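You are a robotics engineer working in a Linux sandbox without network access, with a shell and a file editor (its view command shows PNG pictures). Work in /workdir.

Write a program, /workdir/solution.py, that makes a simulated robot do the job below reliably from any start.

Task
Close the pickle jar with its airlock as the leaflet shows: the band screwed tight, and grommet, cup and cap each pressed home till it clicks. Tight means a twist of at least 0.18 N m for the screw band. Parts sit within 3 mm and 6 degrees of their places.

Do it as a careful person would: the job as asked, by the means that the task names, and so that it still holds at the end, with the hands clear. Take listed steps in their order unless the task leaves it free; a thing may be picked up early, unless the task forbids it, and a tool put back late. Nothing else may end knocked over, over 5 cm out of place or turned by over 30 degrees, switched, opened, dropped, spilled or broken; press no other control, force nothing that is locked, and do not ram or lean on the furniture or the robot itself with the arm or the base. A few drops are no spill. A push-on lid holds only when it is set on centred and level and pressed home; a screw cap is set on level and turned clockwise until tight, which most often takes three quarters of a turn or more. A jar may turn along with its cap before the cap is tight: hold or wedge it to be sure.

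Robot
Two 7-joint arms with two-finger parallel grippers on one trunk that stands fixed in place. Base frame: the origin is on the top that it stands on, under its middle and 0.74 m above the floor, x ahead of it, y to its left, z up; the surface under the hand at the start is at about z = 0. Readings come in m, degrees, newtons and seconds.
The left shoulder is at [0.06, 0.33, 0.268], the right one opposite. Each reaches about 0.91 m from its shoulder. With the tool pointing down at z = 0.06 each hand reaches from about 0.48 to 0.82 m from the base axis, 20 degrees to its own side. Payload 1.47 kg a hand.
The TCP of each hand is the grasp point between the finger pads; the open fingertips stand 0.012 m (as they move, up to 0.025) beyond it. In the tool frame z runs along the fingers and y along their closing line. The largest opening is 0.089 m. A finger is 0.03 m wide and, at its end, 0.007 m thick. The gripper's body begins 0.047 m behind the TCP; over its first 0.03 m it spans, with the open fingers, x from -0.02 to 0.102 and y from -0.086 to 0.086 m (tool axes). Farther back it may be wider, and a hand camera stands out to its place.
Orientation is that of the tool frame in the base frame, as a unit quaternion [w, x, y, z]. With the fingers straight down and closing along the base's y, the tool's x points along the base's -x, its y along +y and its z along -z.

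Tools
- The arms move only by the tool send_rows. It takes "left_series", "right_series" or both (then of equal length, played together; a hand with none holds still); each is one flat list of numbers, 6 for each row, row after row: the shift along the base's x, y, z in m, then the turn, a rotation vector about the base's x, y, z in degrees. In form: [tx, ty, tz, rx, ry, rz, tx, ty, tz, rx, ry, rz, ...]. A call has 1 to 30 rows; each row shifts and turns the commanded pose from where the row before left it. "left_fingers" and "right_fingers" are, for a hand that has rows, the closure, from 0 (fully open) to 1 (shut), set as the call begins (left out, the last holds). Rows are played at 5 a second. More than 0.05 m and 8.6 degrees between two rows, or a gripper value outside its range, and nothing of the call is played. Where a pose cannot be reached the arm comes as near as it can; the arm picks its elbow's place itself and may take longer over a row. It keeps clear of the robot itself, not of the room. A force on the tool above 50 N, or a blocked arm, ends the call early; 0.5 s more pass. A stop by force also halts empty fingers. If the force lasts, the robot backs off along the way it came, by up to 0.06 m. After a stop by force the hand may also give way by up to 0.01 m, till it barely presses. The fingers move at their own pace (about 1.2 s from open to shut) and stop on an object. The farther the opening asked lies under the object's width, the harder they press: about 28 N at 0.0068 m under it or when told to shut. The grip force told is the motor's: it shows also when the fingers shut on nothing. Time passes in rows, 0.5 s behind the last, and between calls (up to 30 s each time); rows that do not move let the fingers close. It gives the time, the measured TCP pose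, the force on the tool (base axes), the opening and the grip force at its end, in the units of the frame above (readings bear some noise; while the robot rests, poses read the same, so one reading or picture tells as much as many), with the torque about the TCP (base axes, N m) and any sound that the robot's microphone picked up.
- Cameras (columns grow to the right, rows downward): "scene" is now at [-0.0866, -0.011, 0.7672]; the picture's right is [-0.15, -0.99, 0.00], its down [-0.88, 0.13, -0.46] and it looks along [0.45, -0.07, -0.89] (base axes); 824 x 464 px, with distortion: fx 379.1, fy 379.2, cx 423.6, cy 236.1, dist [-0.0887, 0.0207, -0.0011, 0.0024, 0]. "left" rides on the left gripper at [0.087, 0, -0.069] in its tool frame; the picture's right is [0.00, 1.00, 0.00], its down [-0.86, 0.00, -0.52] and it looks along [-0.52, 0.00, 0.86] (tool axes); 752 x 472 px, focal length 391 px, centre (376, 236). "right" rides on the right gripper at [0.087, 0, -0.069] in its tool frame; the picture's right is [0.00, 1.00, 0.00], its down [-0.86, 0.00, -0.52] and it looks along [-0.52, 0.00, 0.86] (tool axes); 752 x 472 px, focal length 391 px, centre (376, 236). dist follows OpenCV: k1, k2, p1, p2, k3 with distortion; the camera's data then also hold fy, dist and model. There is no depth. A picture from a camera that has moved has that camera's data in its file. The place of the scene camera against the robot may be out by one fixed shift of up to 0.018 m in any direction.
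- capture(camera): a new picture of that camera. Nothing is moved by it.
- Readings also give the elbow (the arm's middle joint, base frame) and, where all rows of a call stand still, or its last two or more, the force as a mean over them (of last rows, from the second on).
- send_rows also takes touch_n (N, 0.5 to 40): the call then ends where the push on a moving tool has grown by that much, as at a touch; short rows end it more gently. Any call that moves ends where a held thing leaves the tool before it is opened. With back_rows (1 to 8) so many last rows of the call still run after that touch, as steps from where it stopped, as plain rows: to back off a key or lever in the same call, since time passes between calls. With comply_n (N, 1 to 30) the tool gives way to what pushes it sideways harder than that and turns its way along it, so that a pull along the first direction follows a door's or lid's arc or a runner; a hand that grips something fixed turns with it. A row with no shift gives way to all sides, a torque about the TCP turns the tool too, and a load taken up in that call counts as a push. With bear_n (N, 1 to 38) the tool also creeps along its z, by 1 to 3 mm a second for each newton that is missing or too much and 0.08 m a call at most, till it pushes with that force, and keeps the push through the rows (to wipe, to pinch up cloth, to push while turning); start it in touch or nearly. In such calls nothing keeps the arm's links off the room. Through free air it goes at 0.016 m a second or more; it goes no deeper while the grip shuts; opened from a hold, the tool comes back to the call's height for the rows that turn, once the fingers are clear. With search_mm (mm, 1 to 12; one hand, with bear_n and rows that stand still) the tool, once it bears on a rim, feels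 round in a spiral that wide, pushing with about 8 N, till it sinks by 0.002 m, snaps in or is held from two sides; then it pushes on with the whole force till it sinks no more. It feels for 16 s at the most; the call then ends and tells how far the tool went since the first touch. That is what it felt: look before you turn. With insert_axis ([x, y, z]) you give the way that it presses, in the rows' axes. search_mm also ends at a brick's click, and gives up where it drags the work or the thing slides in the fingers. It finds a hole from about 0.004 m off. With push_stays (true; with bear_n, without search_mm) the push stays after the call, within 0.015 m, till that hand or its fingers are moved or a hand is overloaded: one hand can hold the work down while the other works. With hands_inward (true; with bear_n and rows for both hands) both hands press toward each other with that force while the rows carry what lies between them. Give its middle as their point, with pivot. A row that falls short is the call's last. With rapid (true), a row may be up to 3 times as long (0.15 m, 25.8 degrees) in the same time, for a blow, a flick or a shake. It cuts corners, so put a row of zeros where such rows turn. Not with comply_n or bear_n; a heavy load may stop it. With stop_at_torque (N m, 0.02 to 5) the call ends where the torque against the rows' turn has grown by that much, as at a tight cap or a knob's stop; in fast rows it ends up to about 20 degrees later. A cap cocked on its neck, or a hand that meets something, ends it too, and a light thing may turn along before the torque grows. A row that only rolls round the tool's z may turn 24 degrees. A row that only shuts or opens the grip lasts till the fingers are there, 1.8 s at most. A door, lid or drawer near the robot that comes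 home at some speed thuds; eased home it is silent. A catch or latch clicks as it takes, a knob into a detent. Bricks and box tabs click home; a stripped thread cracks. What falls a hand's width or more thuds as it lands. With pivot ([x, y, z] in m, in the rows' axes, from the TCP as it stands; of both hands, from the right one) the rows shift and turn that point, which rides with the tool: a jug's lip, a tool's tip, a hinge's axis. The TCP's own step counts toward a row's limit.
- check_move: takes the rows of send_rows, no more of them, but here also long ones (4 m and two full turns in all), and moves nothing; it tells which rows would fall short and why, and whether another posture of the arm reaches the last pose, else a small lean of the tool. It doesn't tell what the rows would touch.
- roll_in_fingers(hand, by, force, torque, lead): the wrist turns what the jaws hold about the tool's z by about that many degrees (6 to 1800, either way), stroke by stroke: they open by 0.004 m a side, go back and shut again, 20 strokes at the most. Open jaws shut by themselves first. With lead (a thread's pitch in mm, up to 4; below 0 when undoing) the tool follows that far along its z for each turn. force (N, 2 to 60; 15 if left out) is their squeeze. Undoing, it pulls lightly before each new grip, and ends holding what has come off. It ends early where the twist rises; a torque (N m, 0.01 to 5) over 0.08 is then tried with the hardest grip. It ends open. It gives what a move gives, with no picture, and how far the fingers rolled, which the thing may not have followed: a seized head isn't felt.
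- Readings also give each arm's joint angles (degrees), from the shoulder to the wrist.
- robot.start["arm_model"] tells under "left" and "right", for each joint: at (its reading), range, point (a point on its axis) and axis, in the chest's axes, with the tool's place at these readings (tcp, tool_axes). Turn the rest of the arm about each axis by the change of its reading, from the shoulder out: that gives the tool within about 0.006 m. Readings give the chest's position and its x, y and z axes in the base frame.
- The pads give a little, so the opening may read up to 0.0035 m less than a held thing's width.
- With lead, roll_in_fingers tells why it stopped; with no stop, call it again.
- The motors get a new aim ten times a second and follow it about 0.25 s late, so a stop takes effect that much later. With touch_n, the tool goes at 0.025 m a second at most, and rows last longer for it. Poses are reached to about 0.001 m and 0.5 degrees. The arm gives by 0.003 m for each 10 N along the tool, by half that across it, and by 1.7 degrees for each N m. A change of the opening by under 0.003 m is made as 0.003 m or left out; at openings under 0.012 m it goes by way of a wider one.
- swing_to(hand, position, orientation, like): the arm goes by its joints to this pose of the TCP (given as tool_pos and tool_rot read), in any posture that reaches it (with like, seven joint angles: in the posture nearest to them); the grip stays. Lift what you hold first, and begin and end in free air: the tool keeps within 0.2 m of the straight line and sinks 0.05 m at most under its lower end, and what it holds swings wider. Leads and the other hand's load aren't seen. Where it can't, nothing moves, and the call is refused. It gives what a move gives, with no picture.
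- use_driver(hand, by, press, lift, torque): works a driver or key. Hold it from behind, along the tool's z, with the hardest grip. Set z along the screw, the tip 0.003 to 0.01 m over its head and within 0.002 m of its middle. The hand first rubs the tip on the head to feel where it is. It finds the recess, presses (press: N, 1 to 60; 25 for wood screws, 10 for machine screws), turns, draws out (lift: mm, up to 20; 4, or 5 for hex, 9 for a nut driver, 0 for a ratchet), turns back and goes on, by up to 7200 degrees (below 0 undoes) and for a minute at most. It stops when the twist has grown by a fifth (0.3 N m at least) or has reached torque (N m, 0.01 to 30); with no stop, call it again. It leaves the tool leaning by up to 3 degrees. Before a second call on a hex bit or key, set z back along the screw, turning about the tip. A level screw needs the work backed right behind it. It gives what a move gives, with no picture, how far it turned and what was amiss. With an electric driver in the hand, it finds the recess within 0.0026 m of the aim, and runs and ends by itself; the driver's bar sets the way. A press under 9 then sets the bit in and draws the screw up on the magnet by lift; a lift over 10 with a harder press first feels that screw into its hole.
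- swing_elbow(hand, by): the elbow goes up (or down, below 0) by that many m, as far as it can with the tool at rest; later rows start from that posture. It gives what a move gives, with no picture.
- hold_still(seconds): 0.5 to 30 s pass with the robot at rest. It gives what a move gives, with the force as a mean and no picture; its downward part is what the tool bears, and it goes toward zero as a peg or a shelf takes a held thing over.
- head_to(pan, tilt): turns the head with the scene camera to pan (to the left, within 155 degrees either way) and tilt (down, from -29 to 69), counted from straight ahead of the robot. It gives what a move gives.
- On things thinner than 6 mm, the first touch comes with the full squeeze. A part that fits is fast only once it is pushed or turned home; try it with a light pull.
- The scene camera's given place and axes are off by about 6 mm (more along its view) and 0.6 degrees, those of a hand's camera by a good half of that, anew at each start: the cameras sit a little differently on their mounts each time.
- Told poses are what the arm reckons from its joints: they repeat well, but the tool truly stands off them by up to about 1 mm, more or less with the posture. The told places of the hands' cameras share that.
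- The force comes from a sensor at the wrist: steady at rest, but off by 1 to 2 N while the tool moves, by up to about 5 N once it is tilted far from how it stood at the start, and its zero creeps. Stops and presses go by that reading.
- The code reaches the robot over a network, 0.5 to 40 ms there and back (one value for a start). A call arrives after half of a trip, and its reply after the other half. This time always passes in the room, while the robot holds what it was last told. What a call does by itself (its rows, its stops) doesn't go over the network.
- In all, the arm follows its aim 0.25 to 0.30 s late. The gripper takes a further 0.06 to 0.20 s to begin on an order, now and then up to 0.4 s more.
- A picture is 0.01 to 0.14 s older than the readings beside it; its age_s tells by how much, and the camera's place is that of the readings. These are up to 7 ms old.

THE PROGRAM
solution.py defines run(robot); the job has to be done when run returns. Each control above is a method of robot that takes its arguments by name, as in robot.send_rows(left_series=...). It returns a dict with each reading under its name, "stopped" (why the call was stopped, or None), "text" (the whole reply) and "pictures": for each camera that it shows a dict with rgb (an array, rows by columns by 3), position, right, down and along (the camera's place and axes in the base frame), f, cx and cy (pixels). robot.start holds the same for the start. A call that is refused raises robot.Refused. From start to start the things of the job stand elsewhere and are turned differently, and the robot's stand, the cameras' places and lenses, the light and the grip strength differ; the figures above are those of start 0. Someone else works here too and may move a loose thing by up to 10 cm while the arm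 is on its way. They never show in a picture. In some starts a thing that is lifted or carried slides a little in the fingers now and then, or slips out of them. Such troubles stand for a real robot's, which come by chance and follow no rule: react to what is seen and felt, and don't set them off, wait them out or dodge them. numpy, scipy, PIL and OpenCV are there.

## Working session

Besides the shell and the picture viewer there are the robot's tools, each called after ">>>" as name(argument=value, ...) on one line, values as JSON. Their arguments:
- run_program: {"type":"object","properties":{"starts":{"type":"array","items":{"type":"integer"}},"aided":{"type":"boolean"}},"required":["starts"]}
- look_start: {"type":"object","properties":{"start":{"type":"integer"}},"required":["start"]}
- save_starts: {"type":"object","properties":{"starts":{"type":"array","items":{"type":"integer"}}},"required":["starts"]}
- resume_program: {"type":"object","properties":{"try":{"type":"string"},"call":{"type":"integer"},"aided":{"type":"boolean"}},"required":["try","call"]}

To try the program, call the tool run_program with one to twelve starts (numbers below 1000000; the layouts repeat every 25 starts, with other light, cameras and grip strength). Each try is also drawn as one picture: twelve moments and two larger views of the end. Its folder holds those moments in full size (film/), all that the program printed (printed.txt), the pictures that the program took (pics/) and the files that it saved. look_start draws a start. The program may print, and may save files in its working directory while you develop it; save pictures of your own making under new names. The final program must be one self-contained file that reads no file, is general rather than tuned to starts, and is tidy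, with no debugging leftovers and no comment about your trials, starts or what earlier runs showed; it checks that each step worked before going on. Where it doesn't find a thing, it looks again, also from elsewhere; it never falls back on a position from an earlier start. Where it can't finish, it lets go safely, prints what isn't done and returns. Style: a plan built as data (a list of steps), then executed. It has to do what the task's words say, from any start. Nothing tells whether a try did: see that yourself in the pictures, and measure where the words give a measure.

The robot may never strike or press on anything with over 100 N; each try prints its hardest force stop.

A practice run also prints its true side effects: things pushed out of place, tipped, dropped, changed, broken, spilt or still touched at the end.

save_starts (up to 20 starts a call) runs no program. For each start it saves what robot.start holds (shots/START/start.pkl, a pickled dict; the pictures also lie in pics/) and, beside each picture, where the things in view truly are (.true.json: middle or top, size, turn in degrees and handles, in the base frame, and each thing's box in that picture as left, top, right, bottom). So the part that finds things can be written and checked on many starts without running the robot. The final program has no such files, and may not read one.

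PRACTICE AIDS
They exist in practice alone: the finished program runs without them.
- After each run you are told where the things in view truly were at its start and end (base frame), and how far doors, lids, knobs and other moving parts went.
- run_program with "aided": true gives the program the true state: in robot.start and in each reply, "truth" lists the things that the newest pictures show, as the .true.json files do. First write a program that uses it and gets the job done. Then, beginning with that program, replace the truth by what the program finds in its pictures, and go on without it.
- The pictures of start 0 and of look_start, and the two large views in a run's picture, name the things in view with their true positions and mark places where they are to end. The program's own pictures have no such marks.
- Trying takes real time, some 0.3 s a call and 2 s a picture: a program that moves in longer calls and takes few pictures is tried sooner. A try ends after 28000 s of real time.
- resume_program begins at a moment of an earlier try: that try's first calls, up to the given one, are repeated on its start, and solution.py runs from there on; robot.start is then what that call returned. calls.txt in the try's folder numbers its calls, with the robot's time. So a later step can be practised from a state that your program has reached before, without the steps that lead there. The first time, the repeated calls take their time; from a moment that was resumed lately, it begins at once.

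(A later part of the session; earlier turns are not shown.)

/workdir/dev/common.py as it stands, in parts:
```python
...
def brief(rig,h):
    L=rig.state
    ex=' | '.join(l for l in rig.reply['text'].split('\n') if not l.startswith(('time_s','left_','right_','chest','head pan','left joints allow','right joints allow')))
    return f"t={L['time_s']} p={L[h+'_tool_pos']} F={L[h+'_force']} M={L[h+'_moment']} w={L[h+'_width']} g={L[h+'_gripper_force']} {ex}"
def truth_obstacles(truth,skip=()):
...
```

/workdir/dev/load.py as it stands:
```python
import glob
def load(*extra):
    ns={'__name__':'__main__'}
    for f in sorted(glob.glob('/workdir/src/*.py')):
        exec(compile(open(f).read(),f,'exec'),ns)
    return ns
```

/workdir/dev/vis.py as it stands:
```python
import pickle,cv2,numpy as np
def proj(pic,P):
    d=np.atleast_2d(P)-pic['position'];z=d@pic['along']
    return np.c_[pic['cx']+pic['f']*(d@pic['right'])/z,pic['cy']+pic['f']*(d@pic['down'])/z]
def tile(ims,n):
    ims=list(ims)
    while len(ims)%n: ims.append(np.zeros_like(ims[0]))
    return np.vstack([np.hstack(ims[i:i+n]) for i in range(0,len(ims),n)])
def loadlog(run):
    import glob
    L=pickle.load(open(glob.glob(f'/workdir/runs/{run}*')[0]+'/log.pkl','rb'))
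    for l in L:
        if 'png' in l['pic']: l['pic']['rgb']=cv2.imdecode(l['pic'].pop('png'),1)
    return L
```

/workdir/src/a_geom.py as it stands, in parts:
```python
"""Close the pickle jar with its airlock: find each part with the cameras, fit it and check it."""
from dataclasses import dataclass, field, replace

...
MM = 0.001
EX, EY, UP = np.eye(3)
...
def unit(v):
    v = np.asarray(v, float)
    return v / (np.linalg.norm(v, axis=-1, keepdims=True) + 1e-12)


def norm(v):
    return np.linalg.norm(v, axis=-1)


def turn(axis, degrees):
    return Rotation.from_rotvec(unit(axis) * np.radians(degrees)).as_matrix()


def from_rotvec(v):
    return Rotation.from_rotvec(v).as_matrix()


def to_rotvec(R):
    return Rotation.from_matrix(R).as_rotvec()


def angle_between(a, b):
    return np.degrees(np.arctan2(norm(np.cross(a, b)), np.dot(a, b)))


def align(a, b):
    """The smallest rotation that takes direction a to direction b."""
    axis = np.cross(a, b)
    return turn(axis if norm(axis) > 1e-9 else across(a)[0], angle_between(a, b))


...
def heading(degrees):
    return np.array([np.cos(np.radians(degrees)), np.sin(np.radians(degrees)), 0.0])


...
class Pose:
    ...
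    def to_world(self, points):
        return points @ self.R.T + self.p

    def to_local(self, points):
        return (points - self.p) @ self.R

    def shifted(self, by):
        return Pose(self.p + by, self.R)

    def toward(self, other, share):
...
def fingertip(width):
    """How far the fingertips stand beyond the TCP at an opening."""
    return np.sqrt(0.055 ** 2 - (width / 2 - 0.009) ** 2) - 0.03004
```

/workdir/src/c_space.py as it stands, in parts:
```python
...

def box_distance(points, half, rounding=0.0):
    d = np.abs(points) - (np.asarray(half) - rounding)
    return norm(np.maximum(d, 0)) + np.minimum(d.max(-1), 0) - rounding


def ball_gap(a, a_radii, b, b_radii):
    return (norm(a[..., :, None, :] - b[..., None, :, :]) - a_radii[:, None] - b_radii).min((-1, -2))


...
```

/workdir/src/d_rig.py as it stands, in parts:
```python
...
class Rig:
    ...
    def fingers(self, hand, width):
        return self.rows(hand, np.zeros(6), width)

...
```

```bash
cd /workdir; python3 - <<'E'
import re
s=open('src/a_geom.py').read()
s=s.replace('''    def shifted(self, by):
        return Pose(self.p + by, self.R)
''','''    def __matmul__(self, other):
        return Pose(self.to_world(other.p), self.R @ other.R)

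    def inverse(self):
        return Pose(-self.p @ self.R, self.R.T)

    def shifted(self, by):
        return Pose(self.p + by, self.R)

    def turned(self, R, about=None):
        about = self.p if about is None else about
        return Pose(about + R @ (self.p - about), R @ self.R)

    @property
    def axis(self):
        return self.R[:, 2]

    @property
    def tilt(self):
        return angle_between(self.axis, UP)
''')
open('src/a_geom.py','w').write(s)
E
cat > src/b1_shapes.py <<'E'


# ----------------------------------------------------------------------------------------------
# Shapes: each tells its distance from points, what it hides, and which edges it shows to an eye
# ----------------------------------------------------------------------------------------------
def box_distance(points, half, rounding=0.0):
    d = np.abs(points) - (np.asarray(half) - rounding)
    return norm(np.maximum(d, 0)) + np.minimum(d.max(-1), 0) - rounding


def span_between(start, step, low, high):
    """The shares of a step between which a coordinate lies within two bounds."""
    step = np.where(np.abs(step) < 1e-9, 1e-9, step)
    a, b = (low - start) / step, (high - start) / step
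    return np.maximum(np.minimum(a, b), 0), np.minimum(np.maximum(a, b), 1)


def points_along(segments, spacing):
    """Evenly spaced points on straight segments, and their directions."""
    points, directions = [np.zeros((0, 3))], [np.zeros((0, 3))]
    for a, b in segments:
        count = int(np.clip(norm(b - a) / spacing, 2, 60))
        points.append(a + (b - a) * ((np.arange(count) + 0.5) / count)[:, None])
        directions.append(np.tile(unit(b - a), (count, 1)))
    return np.vstack(points), np.vstack(directions)


class Solid:
    """A body of revolution about z, made of tubes: inner radius, outer radius, bottom and top in mm.

    Its origin is halfway up. `squash` scales it along y, as a soft part is between the fingers.
    """

    def __init__(self, *tubes, squash=1.0):
        self.given, self.scale = tubes, np.array([1, squash, 1])
        self.tubes = np.array(tubes, float) * MM
        self.height, self.radius = self.tubes[:, 3].max(), self.tubes[:, 1].max()
        self.tubes[:, 2:] -= self.height / 2
        corners = {(r, z) for tube in self.tubes for r in tube[:2] for z in tube[2:] if r > 0}
        self.creases = [c for c in sorted(corners) if self.filled_quarters(*c) % 2]
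        ring = np.array([heading(a) for a in range(0, 360, 15)])
        self.hull = np.vstack([ring * tube[1] + UP * z for tube in self.tubes for z in tube[2:]]) * self.scale

    def filled_quarters(self, r, z):
        around = [(r + dr, 0, z + dz) for dr in (-1e-4, 1e-4) for dz in (-1e-4, 1e-4)]
        return int((self.distance(np.array(around)) < 0).sum())

    def distance(self, points):
        r, z = norm(points[..., :2] / self.scale[:2])[..., None], points[..., 2:]
        inner, outer, bottom, top = self.tubes.T
        dr, dz = np.maximum(np.where(inner > 0, inner - r, -1), r - outer), np.maximum(bottom - z, z - top)
        return (np.hypot(np.maximum(dr, 0), np.maximum(dz, 0)) + np.minimum(np.maximum(dr, dz), 0)).min(-1)

    def hides(self, points, eye, margin):
        start, step = points / self.scale, (eye - points) / self.scale
        nearest = -(start[:, :2] * step[:, :2]).sum(1) / ((step[:, :2] ** 2).sum(1) + 1e-12)
        hidden = np.zeros(len(points), bool)
        for inner, outer, bottom, top in self.tubes:
            a, b = span_between(start[:, 2], step[:, 2], bottom - margin, top + margin)
            ra, rb, least = (norm(start[:, :2] + s[:, None] * step[:, :2]) for s in (a, b, np.clip(nearest, a, b)))
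            hidden |= (a < b) & (least < outer + margin) & (np.maximum(ra, rb) > inner - margin)
        return hidden

    def edges(self, eye, spacing):
        flat = (eye / self.scale)[:2]
        bearing, sides = np.degrees(np.arctan2(flat[1], flat[0])), []
        for _, r, bottom, top in self.tubes:
            if norm(flat) > r:
                for sign in (-1, 1):
                    side = r * heading(bearing + sign * np.degrees(np.arccos(r / norm(flat))))
                    sides.append((side + bottom * UP, side + top * UP))
        points, directions = ([part] for part in points_along(sides, spacing))
        for r, z in self.creases:
            a = np.linspace(0, 2 * np.pi, int(np.clip(2 * np.pi * r / spacing, 16, 120)), endpoint=False)
            points.append(np.c_[r * np.cos(a), r * np.sin(a), z + 0 * a])
            directions.append(np.c_[-np.sin(a), np.cos(a), 0 * a])
        points, directions = np.vstack(points) * self.scale, np.vstack(directions) * self.scale
        seen = ~self.hides(points, eye, -0.15 * MM)
        return points[seen], directions[seen]


class Block:
    """A box about its origin; it shows the edges of its top."""

    def __init__(self, *size):
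        self.half = np.array(size) / 2
        self.hull = self.half * [(x, y, z) for z in (1, -1) for x, y in ((1, 1), (1, -1), (-1, -1), (-1, 1))]

    def distance(self, points):
        return box_distance(points, self.half)

    def hides(self, points, eye, margin):
        a, b = span_between(points, eye - points, -self.half - margin, self.half + margin)
        return a.max(1) < b.min(1)

    def edges(self, eye, spacing):
        return points_along(zip(self.hull[:4], np.roll(self.hull[:4], 1, 0)), spacing)


class Wires:
    """Bare straight edges."""

    def __init__(self, segments):
        self.segments = segments

    def edges(self, eye, spacing):
        return points_along(self.segments, spacing)


@dataclass
class Body:
    shape: object
    pose: Pose

    def distance(self, points):
        return self.shape.distance(self.pose.to_local(points))

    def hides(self, points, eye, margin=0.6 * MM):
        return self.shape.hides(self.pose.to_local(points), self.pose.to_local(eye), margin)

    def hull(self):
        return self.pose.to_world(self.shape.hull)


def finger_blocks(tool, width):
    """Plates, backings and knuckles of a hand, as bodies that may hide things from a camera."""
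    tip, y = fingertip(width), width / 2
    parts = [((.032, .007, .05), (0, y + .0035, tip - .025)), ((.02, .013, .042), (0, y + .0065, tip - .03)),
             ((.024, .06, .04), (0, y + .03, tip - .058))]
    return [Body(Block(*size), tool @ Pose(np.array(at) * [1, side, 1], np.eye(3)))
            for size, at in parts for side in (1, -1)]
E
cat > src/b2_sight.py <<'E'


# ----------------------------------------------------------------------------------------------
# Pictures, and fitting a shape's edges to them
# ----------------------------------------------------------------------------------------------
NOMINAL_MOUNT = Pose(np.array([0.0867, 0, -0.06925]),
                     Rotation.from_matrix([[0, -.856, -.517], [1, 0, 0], [0, -.517, .856]]).as_matrix())


class Picture:
    """One shot of a hand's camera, with the place that it was taken from and its colour gradients."""

    def __init__(self, shot, tool_place, width, mount):
        axes = Rotation.from_matrix(np.c_[shot["right"], shot["down"], shot["along"]]).as_matrix()
        self.tool = Pose(np.array(tool_place), axes @ NOMINAL_MOUNT.R.T)
        self.camera, self.width = self.tool @ mount, width
        self.f, self.centre = shot["f"], np.array([shot["cx"], shot["cy"]]) - 0.5
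        self.size = np.array(shot["rgb"].shape[1::-1])
        self.rgb = cv2.GaussianBlur(np.asarray(shot["rgb"], np.float32), (0, 0), 0.6)
        self.fingers = finger_blocks(self.tool, width)
        grain = (2 + 0.02 * cv2.blur(self.rgb.max(2), (5, 5)))[..., None]
        gx, gy = (cv2.Sobel(self.rgb, cv2.CV_32F, *order, scale=0.125) / grain for order in ((1, 0), (0, 1)))
        self.tensor = np.dstack([(gx * gx).sum(2), (gx * gy).sum(2), (gy * gy).sum(2)])

    def project(self, points):
        local = self.camera.to_local(points)
        return self.centre + self.f * local[..., :2] / np.maximum(local[..., 2:], 1e-3)

    def rays(self, pixels):
        flat = (np.asarray(pixels) - self.centre) / self.f
        return unit(np.concatenate([flat, np.ones_like(flat[..., :1])], -1) @ self.camera.R.T)

    def on_level(self, pixels, z):
        rays = self.rays(pixels)
        return self.camera.p + rays * (z - self.camera.p[2]) / np.minimum(rays[..., 2:], -0.02)

    def pixel_size(self, point):
        return max(self.camera.to_local(point)[2], 0.03) / self.f

    def shows(self, points, screens=(), border=4):
        """Which points are in the picture and hidden neither by the fingers nor by other bodies."""
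        pixels = self.project(points)
        shown = ((pixels > border) & (pixels < self.size - border)).all(-1)
        for screen in (*self.fingers, *screens):
            shown &= ~screen.hides(points, self.camera.p)
        return shown

    def contrast(self, pixels, normals):
        """Strength of edges that run across the normals (one normal for each row of pixels); 1 is faint."""
        xx, xy, yy = np.moveaxis(cv2.remap(self.tensor, pixels.astype(np.float32), None, cv2.INTER_LINEAR), -1, 0)
        nx, ny = normals[:, :1], normals[:, 1:]
        head_on = nx * nx * xx + 2 * nx * ny * xy + ny * ny * yy
        return np.sqrt(np.maximum(head_on - 3 * (xx + yy - head_on), 0))


class Outline:
    """The edges that a body should show in a picture: points, their pixels and the normals there."""

    def __init__(self, body, picture, screens, spacing=3.0):
        pose = body.pose
        points, directions = body.shape.edges(pose.to_local(picture.camera.p), spacing * picture.pixel_size(pose.p))
        points, directions = pose.to_world(points), directions @ pose.R.T
        shown = picture.shows(points, screens)
        self.picture, self.points = picture, points[shown]
        self.pixels = picture.project(self.points)
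        self.normals = unit(picture.project(self.points + 1e-4 * directions[shown]) - self.pixels)[:, ::-1] * [1, -1]

    def __len__(self):
        return len(self.points)

    def best_shift(self, reach):
        """The shift in pixels, within a reach, at which the outline lies best on the picture's edges."""
        steps = np.arange(-np.ceil(reach), np.ceil(reach) + 1, 1 + reach // 14)
        shifts = np.stack(np.meshgrid(steps, steps), -1).reshape(-1, 2)
        some = slice(None, None, 1 + len(self) // 120)
        contrast = self.picture.contrast(self.pixels[some, None] + shifts, self.normals[some])
        merit = (contrast / (contrast + 2)).mean(0) * (1 - 0.1 * (norm(shifts) / reach) ** 2)
        return shifts[merit.argmax()], merit.max()

    def crossings(self, shift, reach):
        """Offsets and strengths of the edges met along each normal."""
        steps = np.arange(-np.ceil(reach) - 1, np.ceil(reach) + 2)
        c = self.picture.contrast((self.pixels + shift)[:, None] + steps[:, None] * self.normals[:, None], self.normals)
        before, here, after = c[:, :-2], c[:, 1:-1], c[:, 2:]
        peak = (here > before) & (here >= after)
        fine = np.where(peak, 0.5 * (before - after) / np.minimum(before - 2 * here + after, -1e-6), 0)
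        return steps[1:-1] + fine + (self.normals @ shift)[:, None], peak * here ** 2 / (here ** 2 + 1)

    def slopes(self, origin):
        """How far each pixel moves along its normal as the body shifts, and as it turns about an origin."""
        camera = self.picture.camera
        local = camera.to_local(self.points)
        by_shift = np.c_[self.normals, -(self.normals * local[:, :2]).sum(1) / local[:, 2]]
        by_shift = (by_shift * self.picture.f / local[:, 2:]) @ camera.R.T
        return np.c_[by_shift, np.cross(self.points - origin, by_shift)]


@dataclass
class Fit:
    pose: Pose
    support: float   # share of the expected edge points that were found
    count: int       # number of expected edge points
    shifts: list     # what each picture was off by, in pixels

    @property
    def merit(self):
        return (self.support - 0.5) * self.count


def leeway(shift=(10, 10, 10), tilt=(20, 20, 0.01)):
    """How far a pose may be off: mm along and degrees about its own axes."""
    return np.r_[np.array(shift) * MM, np.radians(tilt)]


def fit(body, pictures, slack, screens=(), reach=3 * MM, wobble=0.8 * MM):
    """Moves a body from its assumed pose till its edges lie on those in the pictures.

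    `slack` is the leeway of the assumed pose, `reach` how far to search, and `wobble` how far the place
    of each picture may be off against the others.
    """
    start = pose = body.pose
    sizes = np.array([picture.pixel_size(pose.p) for picture in pictures])
    stiffness = np.r_[slack ** -2.0, np.repeat(sizes / max(wobble * (len(pictures) > 1), 1e-6), 2) ** 2]
    axes = np.eye(len(stiffness))
    axes[:3, :3] = axes[3:6, 3:6] = start.R
    prior = axes @ np.diag(stiffness) @ axes.T
    x, found = np.zeros(len(stiffness)), np.zeros(0)
    for stage, widths in enumerate([(2.5, 2.5, 1.8), (2.0, 1.4, 1.0), (1.2, 0.9, 0.8), (0.8, 0.8)]):
        rows, offsets, strengths, aims = [], [], [], []
        for k, picture in enumerate(pictures):
            outline = Outline(Body(body.shape, pose), picture, screens)
            if len(outline) < 8:
                continue
            shift = outline.best_shift(reach / sizes[k])[0] if stage == 0 and reach else x[6 + 2 * k:8 + 2 * k]
            offset, strength = outline.crossings(shift, 6 if stage < 2 else 3)
            row = np.zeros((len(outline), len(x)))
            row[:, :6], row[:, 6 + 2 * k:8 + 2 * k] = outline.slopes(pose.p), outline.normals
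            rows.append(row)
            offsets.append(offset + (row[:, :6] @ x[:6])[:, None])
            strengths.append(strength)
            aims.append(outline.normals @ shift + row[:, :6] @ x[:6])
        if not rows:
            return Fit(start, 0.0, 0, [np.zeros(2)] * len(pictures))
        rows, offsets, strengths, aims = (np.concatenate(a) for a in (rows, offsets, strengths, aims))
        for width in widths:
            weights = strengths * np.exp(-0.5 * ((offsets - aims[:, None]) / width) ** 2)
            chosen = np.arange(len(rows)), weights.argmax(1)
            found, weighted = weights[chosen], rows.T * weights[chosen] / (2 * width) ** 2
            x = np.linalg.solve(weighted @ rows + prior, weighted @ offsets[chosen])
            aims = rows @ x
        pose = start.turned(from_rotvec(x[3:6])).shifted(x[:3])
    return Fit(pose, float(found.mean()), len(found), list(x[6:].reshape(-1, 2)))
E
python3 - <<'E'
s=open('/workdir/src/c_space.py').read()
a=s.index('def box_distance');b=s.index('def ball_gap')
open('/workdir/src/c_space.py','w').write(s[:a]+s[b:])
E
cat > dev/vt.py <<'E'
from common import *
from vis import tile,loadlog
import json,os
def mount_from(x): return NOMINAL_MOUNT@Pose(np.array(x[3:6]),from_rotvec(x[:3]))
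CAL0={h:mount_from(x) for h,x in pickle.load(open('/workdir/runs/011_start0/cal.pkl','rb')).items()}
def pic_of(l,mounts=None):
    h=l['hand'];return Picture(l['pic'],l['read'][h+'_tool_pos'],l['read'][h+'_width'],(mounts or {}).get(h,NOMINAL_MOUNT))
def draw(pic,bodies,centre,half=90,s=4,screens=(),shift=(0,0),gamma=.8,text=''):
    c=np.round(pic.project(np.array(centre))).astype(int)
    M=np.array([[s,0,-(c[0]-half)*s],[0,s,-(c[1]-half)*s]],float)
    im=cv2.warpAffine(pic.rgb[...,::-1].copy(),M,(int(2*half*s),int(2*half*s)),flags=cv2.INTER_CUBIC);im=(255*(im.clip(0,255)/255)**gamma).astype(np.uint8)
    for b in bodies:
        o=Outline(b,pic,screens)
        for u in o.pixels+shift:
            v=M@np.r_[u,1];cv2.circle(im,(int(v[0]*16),int(v[1]*16)),14,(255,255,0),-1,cv2.LINE_AA,4)
    cv2.putText(im,text,(3,14),0,.45,(255,255,255))
    return im
def show(ims,n): cv2.imwrite('/workdir/tmp/a.png',tile(ims,n))
E
cd dev; cat > q.py <<'E'
from vt import *
L=[l for l in loadlog('011') if l['tag'] in('w|0.089','w|0.04')]
def wires(w):
    t,y=fingertip(w)*1000,w*500
    S=[((16,7,-3),(16,7,-18)),((15,2.5,-1),(15,6.5,-1)),((-11,0,-1),(11,0,-1)),((-15,0,-5),(-15,0,-30)),((6,8,-9),(6,12,-9)),((8,13,-14),(8,13,-30))]
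    return Wires([tuple((np.array(p)+[0,y,t])*[1,s,1]*MM for p in seg) for seg in S for s in(1,-1)])
ims=[]
for l in L[:2]+L[3:]:
    p=pic_of(l,CAL0);p.fingers=[]
    for s in(1,-1): ims.append(draw(p,[Body(wires(p.width),p.tool)],p.tool.to_world(np.array([0,s*(p.width/2+.006),0])),64,4,gamma=.55))
show(ims,3)
E
python3 q.py
```

```text
(no output)
```

View /workdir/tmp/a.png

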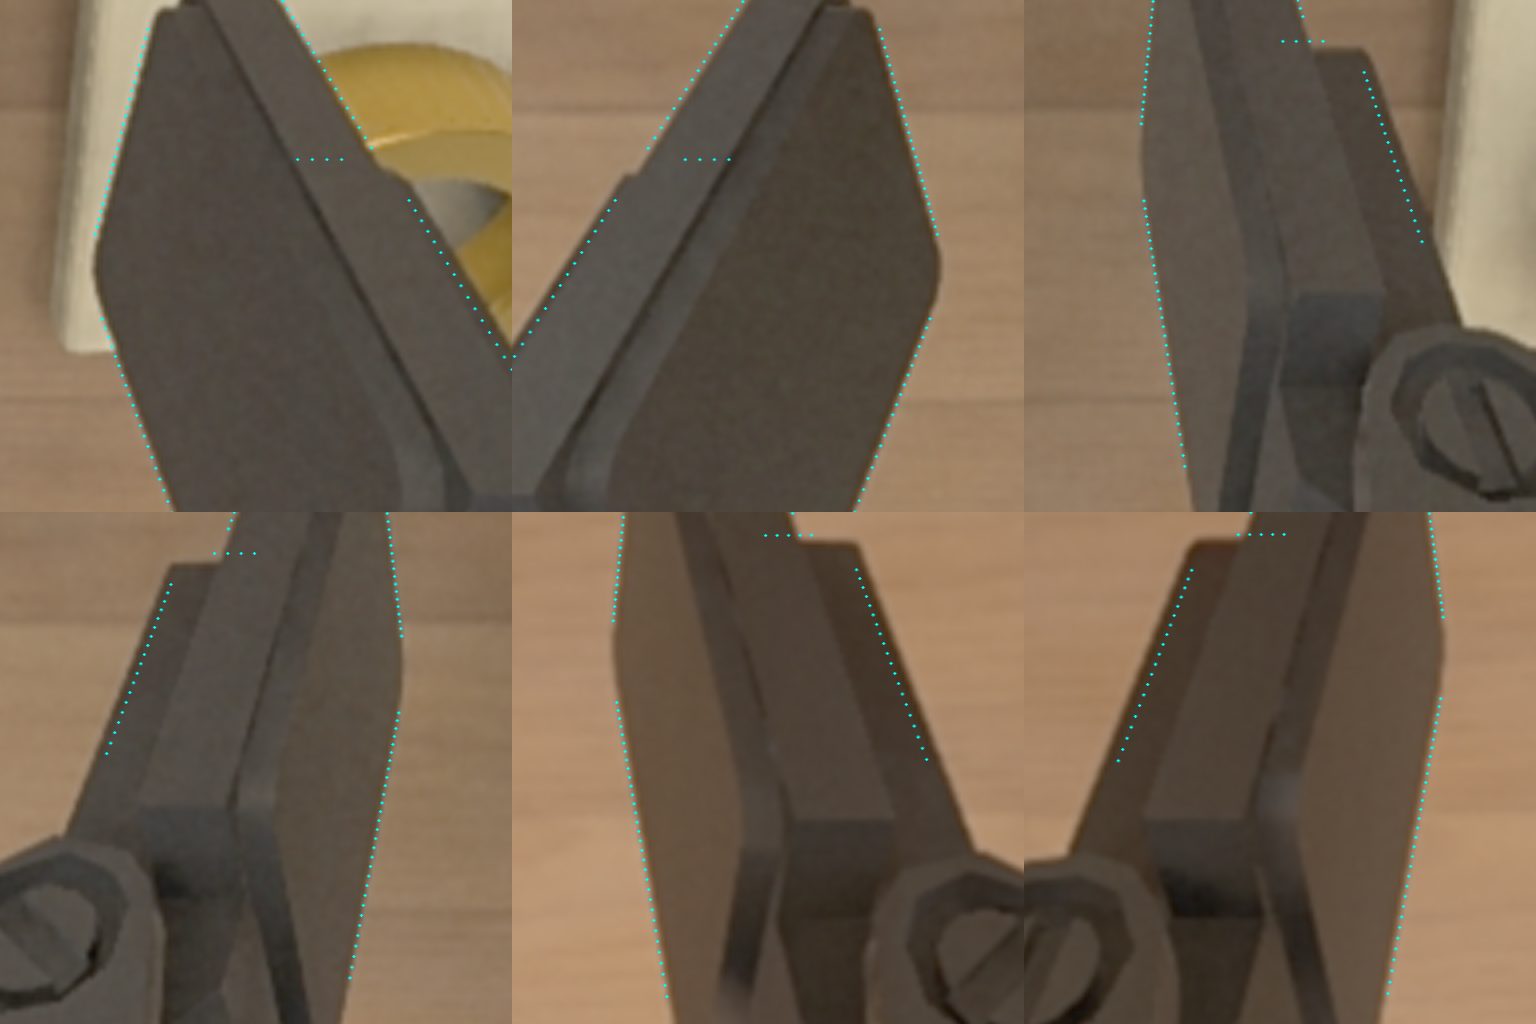

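```bash
cd /workdir/dev; cat > fingcal.py <<'E'
from vt import *
from scipy.optimize import least_squares
sets=[]
L=loadlog('011')
for h in HANDS: sets.append((0,h,[l for l in L if l['hand']==h and l['tag'] in('w|0.089','w|0.07','w|0.055','w|0.04','w|0.02')]))
for n in (26,29,34,36,39,43):
    L=loadlog(f'025_start{n}')
    for h in HANDS: sets.append((n,h,[l for l in L if l['hand']==h and (l['tag'] in('fingers','survey|0.22','survey|-0.33','survey|-0.55','survey|0.45'))]))
S0=np.array([((16,7,-3),(16,7,-16)),((14.5,3,-1),(14.5,6,-1)),((-10,0,-1),(10,0,-1)),((-15,0,-6),(-15,0,-30)),((6,10.5,-9.6),(6,12.5,-9.6)),((8,13.8,-14),(8,13.8,-24))],float)
free=[(0,1),(0,2),(1,2),(0,1),(0,2),(0,1)]
def segs(g,w):
    S=S0.copy()
    for i,f in enumerate(free): S[i][:,f]+=g[2*i:2*i+2]
    return [(i,(S[i]+[0,w*500,fingertip(w)*1000])*[1,s,1]*MM) for i in range(6) for s in(1,-1)]
g=np.zeros(12);M=[]
P=[[pic_of(l) for l in ls] for n,h,ls in sets]
for ps in P:
    for p in ps: p.fingers=[];p.tool=Pose(np.zeros(3),np.eye(3));p.camera=NOMINAL_MOUNT
for (n,h,ls),ps in zip(sets,P):
    p=ps[0];f=fit(Body(Wires([s for i,s in segs(g,p.width)]),p.tool),[p],leeway((4,4,4),(.3,.3,.3)),reach=10*MM)
    p=ps[1];best=None
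    for dz in(-5,0,5):
        f=fit(Body(Wires([s for i,s in segs(g,p.width)]),p.tool.shifted(NOMINAL_MOUNT.axis*dz*MM)),[p],leeway((4,4,4),(.3,.3,.3)),reach=10*MM)
        if best is None or f.support>best.support: best=f
    m=NOMINAL_MOUNT.inverse()@best.pose.inverse()@NOMINAL_MOUNT;M.append(np.r_[to_rotvec(m.R),m.p]);print(n,h,round(best.support,2),(m.p*1000).round(1))
M=np.array(M);cal=pickle.load(open('/workdir/runs/011_start0/cal.pkl','rb'))
for it in range(3):
    obs=[]
    for k,ps in enumerate(P):
        for p in ps:
            p.camera=mount_from(M[k])
            for j,(i,s) in enumerate(segs(g,p.width)):
                if i==4 and p.width>.06: continue
                o=Outline(Body(Wires([s]),p.tool),p,());off,st=o.crossings(np.zeros(2),3)
                w=st*np.exp(-.5*(off/(2.5-it*.6))**2);c=np.arange(len(o)),w.argmax(1);ok=st[c]>.8
                if ok.sum()>1: obs.append((k,p,j,(o.pixels+o.normals*off[c][:,None])[ok]))
    def res(x,raw=False):
        g=x[:12];MM_=x[12:].reshape(-1,6);r=[];cams=[mount_from(m) for m in MM_];sg={}
        for k,p,j,uv in obs:
            if id(p) not in sg: sg[id(p)]=segs(g,p.width)
            p.camera=cams[k];a,b=p.project(sg[id(p)][j][1]);nn=unit(b-a)[::-1]*[1,-1]*(1 if j%2 else -1)
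            r.append(((uv-a)@nn))
        if raw: return r
        r=[np.array([q[:len(q)//2].mean(),q[len(q)//2:].mean()])*min(1,len(q)/8)**.5/.15 for q in r]
        pri=[(MM_[k]-cal[h][:6])/np.r_[[.0005]*3,[.0003]*3] if n==0 else MM_[k]/np.r_[[.004]*3,[.003]*3] for k,(n,h,_) in enumerate(sets)]
        return np.concatenate(r+pri+[g/2])
    r=least_squares(res,np.r_[g,M.ravel()],x_scale=np.r_[[1]*12,[.001]*M.size],loss='soft_l1',max_nfev=8);g=r.x[:12];M=r.x[12:].reshape(-1,6)
R=res(r.x,True)
for i in range(6):
    e=np.array([q.mean() for q,(k,p,j,uv) in zip(R,obs) if j//2==i]);print(i,len(e),e.mean().round(2),e.std().round(2))
S=S0.copy()
for i,f in enumerate(free): S[i][:,f]+=g[2*i:2*i+2]
print(S.round(2).tolist())
for (n,h,_),m,k in zip(sets,M,range(99)): print(n,h,np.degrees(m[:3]).round(2),(m[3:]*1000).round(2),np.mean([q.mean() for q,o in zip(R,obs) if o[0]==k and o[2]//2 in(0,5)]).round(2))
print({h:(np.degrees(x[:3]).round(2),(x[3:6]*1000).round(2)) for h,x in cal.items()})
E
time python3 fingcal.py
```

```text
0 left 0.88 [ 1.5  2.  -3.7]
0 right 0.79 [1.1 1.8 4.5]
26 left 0.93 [ 1.2  1.4 -1.8]
26 right 0.87 [ 2.9 -0.7  0. ]
29 left 0.9 [ 0.   1.1 -3.6]
29 right 0.74 [0.1 1.6 4. ]
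34 left 0.91 [-0.5 -3.   5.8]
34 right 0.76 [-0.1 -0.8 -7.3]
36 left 0.86 [-1.4  1.4  3.2]
36 right 0.77 [0.9 2.1 3.5]
39 left 0.86 [-0.7  3.5 -1.6]
39 right 0.74 [ 0.4 -0.4  5.2]
43 left 0.92 [ 0.2 -3.4 -6.3]
43 right 0.75 [1.2 1.  0.8]
0 92 0.0 0.12
1 92 0.01 0.14
2 92 -0.0 0.16
3 92 -0.0 0.21
4 25 0.03 0.22
5 92 0.01 0.16
[[[16.03, 6.84, -3.0], [16.03, 6.84, -16.0]], [[15.78, 3.0, -2.33], [15.78, 6.0, -2.33]], [[-10.0, -0.07, -1.5], [10.0, -0.07, -1.5]], [[-14.45, -0.01, -6.0], [-14.45, -0.01, -30.0]], [[7.44, 10.5, -11.15], [7.44, 12.5, -11.15]], [[7.9, 13.81, -14.0], [7.9, 13.81, -24.0]]]
0 left [ 0.19 -0.17  0.08] [ 1.83  2.2  -3.6 ] -0.1
0 right [ 0.05 -0.16  0.47] [1.61 1.76 4.52] 0.02
26 left [ 0.26  0.14 -0.13] [ 0.88  1.83 -1.71] -0.05
26 right [ 0.21 -0.2   0.13] [ 3.3  -0.34 -0.33] -0.06
29 left [ 0.08 -0.12  0.07] [ 0.31  1.14 -3.21] 0.08
29 right [ 0.36 -0.06  0.18] [0.33 2.26 3.55] 0.08
34 left [-0.12  0.2  -0.13] [-0.82 -3.25  5.81] -0.04
34 right [ 0.25 -0.05  0.29] [ 0.16 -0.43 -7.71] 0.03
36 left [ 0.28 -0.05 -0.01] [-1.34  1.84  3.15] 0.06
36 right [ 0.03 -0.4  -0.2 ] [1.5  2.1  3.25] -0.01
39 left [-0.11  0.16 -0.1 ] [-0.89  3.19 -1.51] 0.05
39 right [ 0.36 -0.04 -0.24] [0.48 0.34 4.72] 0.09
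43 left [-0.03 -0.08 -0.18] [ 0.22 -3.54 -6.34] -0.03
43 right [ 0.11 -0.04 -0.21] [1.2  1.25 0.54] 0.04
{'left': (array([ 0.19, -0.18,  0.05]), array([ 1.89,  2.39, -3.62])), 'right': (array([ 0.04, -0.13,  0.51]), array([1.57, 1.63, 4.48]))}
real	0m32.425s
user	0m33.373s
sys	0m0.647s
```

```bash
cd /workdir; sed -i 's|rows.T \* weights\[chosen\] / (2 \* width) \*\* 2|rows.T * weights[chosen] / (1.3 * width) ** 2|' src/b2_sight.py
cat >> src/b2_sight.py <<'E'


FINGER_EDGES = np.array([  # silhouette lines of a finger in mm: across it, out from its pad, and from its tip
    [(16.03, 6.84, -3), (16.03, 6.84, -16)], [(15.78, 3, -2.33), (15.78, 6, -2.33)],
    [(-10, -.07, -1.5), (10, -.07, -1.5)], [(-14.45, 0, -6), (-14.45, 0, -30)],
    [(7.44, 10.5, -11.15), (7.44, 12.5, -11.15)], [(7.9, 13.81, -14), (7.9, 13.81, -24)]]) * MM


def measure_mount(picture):
    """Where the camera truly sits on the hand, from the fingers in its picture; and how well they matched."""
    edges = FINGER_EDGES + [0, picture.width / 2, fingertip(picture.width)]
    fingers = Wires(NOMINAL_MOUNT.to_local(np.vstack([edges, edges * [1, -1, 1]])))
    view = copy(picture)
    view.camera, view.fingers = Pose(np.zeros(3), np.eye(3)), []
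    best = max((fit(Body(fingers, view.camera.shifted(depth * MM * UP)), [view], leeway((4, 4, 4), (.25, .25, .25)),
                    reach=0.009, near=0.11) for depth in (-10, -5, 0, 5, 10)), key=lambda result: result.support)
    return NOMINAL_MOUNT @ best.pose.inverse(), best.support
E
python3 - <<'E'
s=open('/workdir/src/b2_sight.py').read()
s=s.replace(', near=0.11)',')')
s=s.replace('''    def pixel_size(self, point):
        return max(self.camera.to_local(point)[2], 0.03) / self.f''','''    def pixel_size(self, point):
        return max(self.camera.to_local(point)[2], 0.08) / self.f''')
open('/workdir/src/b2_sight.py','w').write(s)
s=open('/workdir/src/a_geom.py').read()
s=s.replace('from dataclasses','from copy import copy\nfrom dataclasses')
open('/workdir/src/a_geom.py','w').write(s)
E
cd dev; cat >> vt.py <<'E'
def mvec(m):
    d=NOMINAL_MOUNT.inverse()@m;return np.r_[np.degrees(to_rotvec(d.R)),d.p*1000]
E
cat > q.py <<'E'
from vt import *
np.set_printoptions(precision=2,suppress=True,linewidth=150)
L=loadlog('011')
for l in L:
    if l['tag'].startswith('w|'):
        m,s=measure_mount(pic_of(l));h=l['hand'];tip=np.array([0,0,.03])
        print(h,l['tag'],round(s,2),mvec(m)-mvec(CAL0[h]),'at tip',(m.to_world(CAL0[h].to_local(tip))-tip)*1000)
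for n in (26,34):
  for l in loadlog(f'025_start{n}')[:8]:
    m,s=measure_mount(pic_of(l));print(n,l['hand'],l['tag'],round(s,2),mvec(m))
E
time python3 q.py
```

```text
left w|0.089 0.96 [-0.12  0.13 -0.   -0.33 -0.4   0.07] at tip [ 0.08 -0.04  0.08]
left w|0.07 0.95 [-0.16  0.14 -0.01 -0.35 -0.52 -0.16] at tip [ 0.22 -0.02 -0.11]
left w|0.055 0.97 [-0.18  0.14 -0.02 -0.36 -0.56  0.2 ] at tip [ 0.05 -0.02  0.19]
left w|0.04 0.97 [-0.18  0.13  0.01 -0.31 -0.55  0.18] at tip [ 0.05 -0.02  0.17]
left w|0.02 0.96 [-0.22  0.11 -0.01 -0.27 -0.57  0.91] at tip [-0.39 -0.02  0.74]
left w|0 0.45 [-0.19  0.7  -0.59 -0.35 -0.02  5.57] at tip [-3.22  1.5   4.49]
right w|0.089 0.95 [ 0.09  0.12 -0.12 -0.36  0.27  0.01] at tip [-0.08 -0.04  0.  ]
right w|0.07 0.96 [ 0.03  0.09 -0.12 -0.25  0.15 -0.15] at tip [ 0.   -0.02 -0.16]
right w|0.055 0.97 [ 0.05  0.05 -0.09 -0.16  0.17  0.14] at tip [-0.15 -0.01  0.1 ]
right w|0.04 0.98 [ 0.02  0.03 -0.09 -0.11  0.12  0.13] at tip [-0.13 -0.01  0.08]
right w|0.02 0.94 [-0.02  0.03 -0.12 -0.13  0.09  0.71] at tip [-0.48 -0.02  0.53]
right w|0 0.53 [-0.04 -0.02 -0.26 -1.06  0.13  1.04] at tip [-0.71 -1.02  0.77]
26 left survey|0 0.92 [-0.02 -0.05 -0.07  1.34  1.31 -1.49]
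26 left survey|0.22 0.94 [-0.03  0.05 -0.11  1.09  1.3  -1.5 ]
26 left fingers 0.96 [-0.04  0.02 -0.09  1.17  1.2  -1.77]
26 left survey|0.45 0.95 [-0.03  0.05 -0.09  1.12  1.29 -1.49]
26 right survey|-0.55 0.95 [ 0.   -0.03  0.09  2.91 -0.72 -0.21]
26 right survey|-0.33 0.94 [-0.02 -0.06  0.08  2.93 -0.76 -0.2 ]
26 right fingers 0.95 [-0.05 -0.11  0.11  3.09 -0.84 -0.52]
26 right survey|-0.1 0.93 [-0.01 -0.1   0.1   3.04 -0.73 -0.19]
34 left survey|0 0.94 [ 0.    0.15 -0.08 -0.66 -3.06  5.69]
34 left survey|0.22 0.95 [-0.02  0.07 -0.08 -0.48 -3.11  5.73]
34 left fingers 0.97 [-0.03  0.13 -0.11 -0.65 -3.09  5.77]
34 left survey|0.45 0.96 [ 0.01  0.02 -0.08 -0.41 -3.04  5.69]
34 right survey|-0.55 0.95 [ 0.1   0.05  0.27 -0.08 -0.7  -7.62]
34 right survey|-0.33 0.95 [ 0.14 -0.    0.26 -0.   -0.63 -7.62]
34 right fingers 0.97 [ 0.02 -0.01  0.29  0.07 -0.91 -7.47]
34 right survey|-0.1 0.95 [ 0.12  0.1   0.24 -0.22 -0.7  -7.61]
real	0m2.581s
user	0m2.373s
sys	0m0.315s
```

```bash
cd /workdir/dev; cat >> vt.py <<'E'
STARTS=(26,29,34,36,39,43)
def mounts_of(L):
    out={}
    for h in HANDS:
        ls=[l for l in L if l['hand']==h and l['tag'].startswith(('survey','fingers'))][:2]
        out[h]=max((measure_mount(pic_of(l)) for l in ls),key=lambda r:r[1])[0]
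    return out
def tget(l,name): return next((t for t in l['truth'] if t['name']==name),None)
def at(p,axis=UP): return Pose(np.array(p,float),align(UP,unit(axis)))
E
cat > shapecal.py <<'E'
from vt import *
np.set_printoptions(precision=2,suppress=True,linewidth=150)
D={'pickle guard':(lambda R,a,r,H:[(0,R,0,a),(0,r,a,H)],[19.5,3,6,21]),
'rubber seal':(lambda i,l,a,R,H:[(i,l,0,a),(i,R,a,H)],[16.5,20.5,5,24,8]),
'airlock lid':(lambda i,l,a,R,b,r,H:[(i,l,0,a),(i,R,a,b),(i,r,b,H)],[7.5,16,4,24,7,13,18]),
'screw band':(lambda i,R,a,h,H:[(i,R,0,a),(h,R,a,H)],[24.7,27.5,15,18,17]),
'rubber grommet':(lambda i,s,a,R,H:[(i,s,0,a),(i,R,a,H)],[4.5,7,8,11.5,17]),
'floating bell':(lambda i,R,a,H:[(i,R,0,a),(0,R,a,H)],[7.5,10.5,28,31]),
'vented cap':(lambda i,R,a,H:[(i,R,0,a),(0,R,a,H)],[19.5,22,10,13]),
'airlock cup':(lambda s,a,R,i,H:[(0,s,0,a),(0,R,a,a+2),(i,R,a+2,H)],[4.3,20.5,19,17,68]),
'pickle jar':(lambda i,R,c,a,H:[(i,c,0,a),(i,R,a,H)],[21,24,25,4,26])}
name=sys.argv[1];mk,g=D[name];g=np.array(g,float)
sets=[]
def add(ls,mounts,name):
    for h in HANDS:
        q=[l for l in ls if l['hand']==h]
        if not q: continue
        t=tget(q[0],name);c=np.array(t['centre']);P=[pic_of(l,mounts) for l in q];S=Solid(*mk(*g))
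        if name=='pickle jar': c=c+[0,0,.07-S.height/2]
        axes=[UP] if t['tilt']<3 else [turn(heading(a),t['tilt'])@UP for a in range(0,360,30)]
        f=max((fit(Body(S,at(c,a)),P,leeway((2,2,.7),(.5,.5,.01) if t['tilt']<3 else (10,10,.01))) for a in axes),key=lambda f:f.merit)
        sets.append([P,f,t['tilt']>=3,c])
L=loadlog('011');add([l for l in L if l['tag'].startswith(name)],CAL0,name)
for n in STARTS:
    L=loadlog(f'025_start{n}');add([l for l in L if l['tag'].startswith(name)],mounts_of(L),name)
for r in('012','014'):
    L=[l for l in loadlog(r) if l['tag'].startswith(name+'|') and l['tag'].split('|')[1][:3] in('hel','und')]
    for l in L:
        if name=='rubber seal' and 0: continue
        t=tget(l,name)
        if t is None: continue
        c=np.array(t['centre']);P=[pic_of(l,CAL0)];hh=L[0]['hand'];w,x,y,z=l['read'][hh+'_tool_rot'];R=Rotation.from_quat([x,y,z,w]).as_matrix()
        P[0].fingers+=finger_blocks(Pose(np.array(l['read'][hh+'_tool_pos']),R),l['read'][hh+'_width'])
        sets.append([P,fit(Body(Solid(*mk(*g)),at(c,-R[:,2])),P,leeway((1,1,1),(1,1,.01))),True,c])
def score(g):
    S=Solid(*mk(*g));tot=0;n=0
    for P,f,_,_ in sets:
        pose=f.pose@Pose(UP*(S.height-H0)/2*anchor,np.eye(3))
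        for p,sh in zip(P,f.shifts):
            o=Outline(Body(S,pose),p,())
            if len(o)<8: continue
            off,st=o.crossings(sh,3);tot+=(st*np.exp(-.5*((off-(o.normals@sh)[:,None])/.8)**2)).max(1).mean();n+=1
    return tot/n
anchor=1 if name!='pickle jar' else -1
for it in range(3):
    H0=Solid(*mk(*g)).height
    for k in range(len(g)):
        ds=np.array([-1,-.6,-.3,-.15,0,.15,.3,.6,1])*(1 if it<2 else .4);sc=[score(g+np.eye(len(g))[k]*d) for d in ds]
        if max(sc)>sc[4]+.0007: g[k]+=ds[int(np.argmax(sc))]
    S=Solid(*mk(*g))
    for s in sets: s[1]=fit(Body(S,s[1].pose@Pose(UP*(S.height-H0)/2*anchor,np.eye(3))),s[0],leeway((2,2,.5),(3,3,.01) if s[2] else (.2,.2,.01)),reach=1.5*MM)
print(name,g,'support',np.array([s[1].support for s in sets]))
print(' err',np.array([s[1].pose.p-s[3] for s in sets]).T*1000)
ims=[]
for P,f,_,_ in [sets[0],sets[2]]+sets[-4:]:
    for p,sh in list(zip(P,f.shifts))[-2:]:
        half=int(max(S.radius,S.height/2)*1.5/p.pixel_size(f.pose.p));im=draw(p,[Body(S,f.pose)],f.pose.p,half,190/half,shift=sh);ims.append(cv2.resize(im,(380,380)))
cv2.imwrite(f'../tmp/s_{name.split()[1]}.png',tile(ims[:8],4))
E
(for n in 'pickle guard' 'rubber seal' 'airlock lid' 'screw band'; do python3 shapecal.py "$n"; done) > ../tmp/o1.txt 2>&1 &
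(for n in 'rubber grommet' 'floating bell' 'vented cap' 'airlock cup' 'pickle jar'; do python3 shapecal.py "$n"; done) > ../tmp/o2.txt 2>&1; wait; cat ../tmp/o1.txt ../tmp/o2.txt
```

```text
pickle guard [19.5   3.    5.85 19.34] support [0.81 0.84 0.74 0.83 0.72 0.79 0.8  0.71 0.55 0.65 0.86 0.76]
 err [[ 1.3   0.29 -0.2   0.2   0.36 -0.02  0.62 -0.28 -0.01  0.26  0.23  0.19]
 [-0.17 -0.11  0.09 -0.53 -0.81  0.79 -0.52  0.02 -0.66  1.3   0.32 -0.6 ]
 [ 0.43  1.2  -1.29  0.54 -0.36  0.72  0.39 -0.07  3.65 -1.15 -0.1  -0.15]]
rubber seal [16.98 18.9   5.24 24.    7.49] support [0.79 0.88 0.86 0.85 0.79 0.87 0.89 0.3  0.44 0.   0.  ]
 err [[ 0.99  0.13  0.74 -0.34  0.08 -0.22  0.21 -3.63 -0.28 -0.   -0.  ]
 [-0.87  0.31 -0.2   0.47 -0.68 -0.26 -0.57 -0.8   0.28  0.25  0.25]
 [-0.22 -0.04 -0.43 -0.7  -0.27 -0.18 -0.06 -1.55  2.09 -0.04 -0.04]]
airlock lid [ 7.89 16.    4.15 24.    6.94 12.85 17.85] support [0.76 0.85 0.82 0.77 0.72 0.82 0.77 0.6  0.75 0.67 0.73 0.7 ]
 err [[ 0.64 -0.41  0.19 -0.51  0.53 -0.48  0.   -1.26 -0.19  0.19 -0.28 -0.05]
 [-0.09 -0.1  -0.22 -0.08 -0.84 -0.09 -0.51 -1.18 -0.08 -0.46  0.22 -0.48]
 [-0.67 -1.02 -0.93 -1.08 -0.63 -0.78 -1.28 -1.01  2.22  0.64  0.65  0.72]]
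screw band [24.85 27.35 15.3  18.36 16.85] support [0.73 0.77 0.8  0.78 0.76 0.81 0.82 0.69 0.64 0.54 0.65]
 err [[ 0.17 -0.    0.29 -0.45  0.46  0.35  0.78  0.04 -0.34  0.17  0.27]
 [-0.3  -0.1  -0.62  0.65 -0.47  0.34 -0.53 -0.23  0.83  1.04  0.59]
 [-0.55 -0.49 -1.28 -0.47 -0.37 -0.63 -0.17  0.07 -1.15 -1.1   0.21]]
rubber grommet [ 4.8   6.7   8.15 11.44 16.79] support [0.83 0.84 0.82 0.84 0.64 0.78 0.33 0.64 0.31 0.37]
 err [[ 0.06 -0.05  0.19 -0.15 -0.63 -0.75 -1.62 -1.43 -0.96 -0.58]
 [-0.1  -0.21 -0.2  -0.41  0.04 -1.22  0.24 -0.21 -0.44 -0.3 ]
 [-0.95 -1.16 -0.91 -1.87 -2.25 -1.81 -1.25 -0.1  -0.38  0.18]]
floating bell [ 7.5  10.5  28.6  30.85] support [0.85 0.88 0.82 0.81 0.88 0.76 0.8  0.88 0.77 0.61 0.68]
 err [[-1.22 -0.9  -1.02 -1.68  0.43 -0.03  0.01  0.05  0.52  0.68  1.  ]
 [ 1.02 -0.49 -0.5  -0.65  0.52 -0.16 -0.76  1.73 -0.33 -0.73 -1.  ]
 [-2.81 -3.12 -4.29 -3.41 -2.53 -4.1   0.09 -2.15 -2.87  0.75  0.82]]
vented cap [19.35 22.    9.45 12.94] support [0.61 0.78 0.75 0.82 0.8  0.74 0.8  0.68 0.61 0.54 0.58 0.73]
 err [[ 0.53 -0.08 -0.19 -0.87  0.3  -1.08 -0.83 -0.95  0.46  0.23  0.59  0.64]
 [ 0.39  0.13 -0.26 -0.64 -0.03  0.37 -0.75  0.7   0.92 -1.9  -1.92 -0.1 ]
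 [-1.05 -2.06 -1.57 -1.31 -1.82 -2.03 -1.85 -1.97  3.59 -0.96  0.79  1.62]]
airlock cup [ 4.3  20.29 19.   16.85 68.  ] support [0.73 0.74 0.7  0.66 0.72 0.8  0.74]
 err [[-0.17 -0.57  0.    0.34  0.84 -0.14 -0.05]
 [ 0.33 -0.55 -0.7  -0.31  0.38  0.37 -1.61]
 [-0.03 -0.42 -0.21 -0.39 -0.14  0.11 -0.12]]
pickle jar [20.49 24.   24.    4.   23.6 ] support [0.79 0.76 0.82 0.78 0.8  0.83 0.8  0.75 0.79 0.78 0.77 0.77 0.79 0.77]
 err [[ 0.67  0.04 -0.22  0.64  0.46  0.07  0.17 -0.27 -0.69 -0.57  0.55  0.06  0.23 -0.15]
 [-0.66 -0.37  0.16  0.27 -0.64  0.37  0.72 -0.14 -0.64 -0.26  0.02 -0.82 -0.87 -1.71]
 [ 0.84  0.35  0.02  0.12 -0.29 -0.48  0.09 -0.12  0.69 -0.04  0.18 -0.85  0.35 -0.16]]
```

```bash
cd /workdir/dev; python3 - <<'E'
import cv2,numpy as np
ims=[cv2.imread(f'../tmp/s_{n}.png') for n in('bell','cap')]
cv2.imwrite('../tmp/a.png',np.vstack(ims))
from vt import *
for n in STARTS:
    L=loadlog(f'025_start{n}')
    for l in L:
        if l['tag'].startswith('floating'): print(tget(l,'floating bell'));break
E
```

```text
{'name': 'floating bell', 'centre': [0.182, -0.19, 0.026], 'size': [0.021, 0.021, 0.031], 'yaw': -90.0, 'tilt': 0, 'foot_top_z': [0.01, 0.041]}
{'name': 'floating bell', 'centre': [0.232, -0.44, 0.026], 'size': [0.021, 0.021, 0.031], 'yaw': -90.0, 'tilt': 0, 'foot_top_z': [0.01, 0.041]}
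{'name': 'floating bell', 'centre': [0.228, -0.438, 0.026], 'size': [0.021, 0.021, 0.031], 'yaw': -90.0, 'tilt': 0, 'foot_top_z': [0.01, 0.041]}
{'name': 'floating bell', 'centre': [0.182, -0.576, 0.016], 'size': [0.021, 0.021, 0.031], 'yaw': 99.0, 'tilt': 0, 'foot_top_z': [0.0, 0.031]}
{'name': 'floating bell', 'centre': [0.182, -0.44, 0.026], 'size': [0.021, 0.021, 0.031], 'yaw': -90.0, 'tilt': 0, 'foot_top_z': [0.01, 0.041]}
{'name': 'floating bell', 'centre': [0.17, -0.338, 0.01], 'size': [0.021, 0.021, 0.031], 'yaw': -85.0, 'tilt': 90, 'foot_top_z': [-0.002, 0.023]}
```

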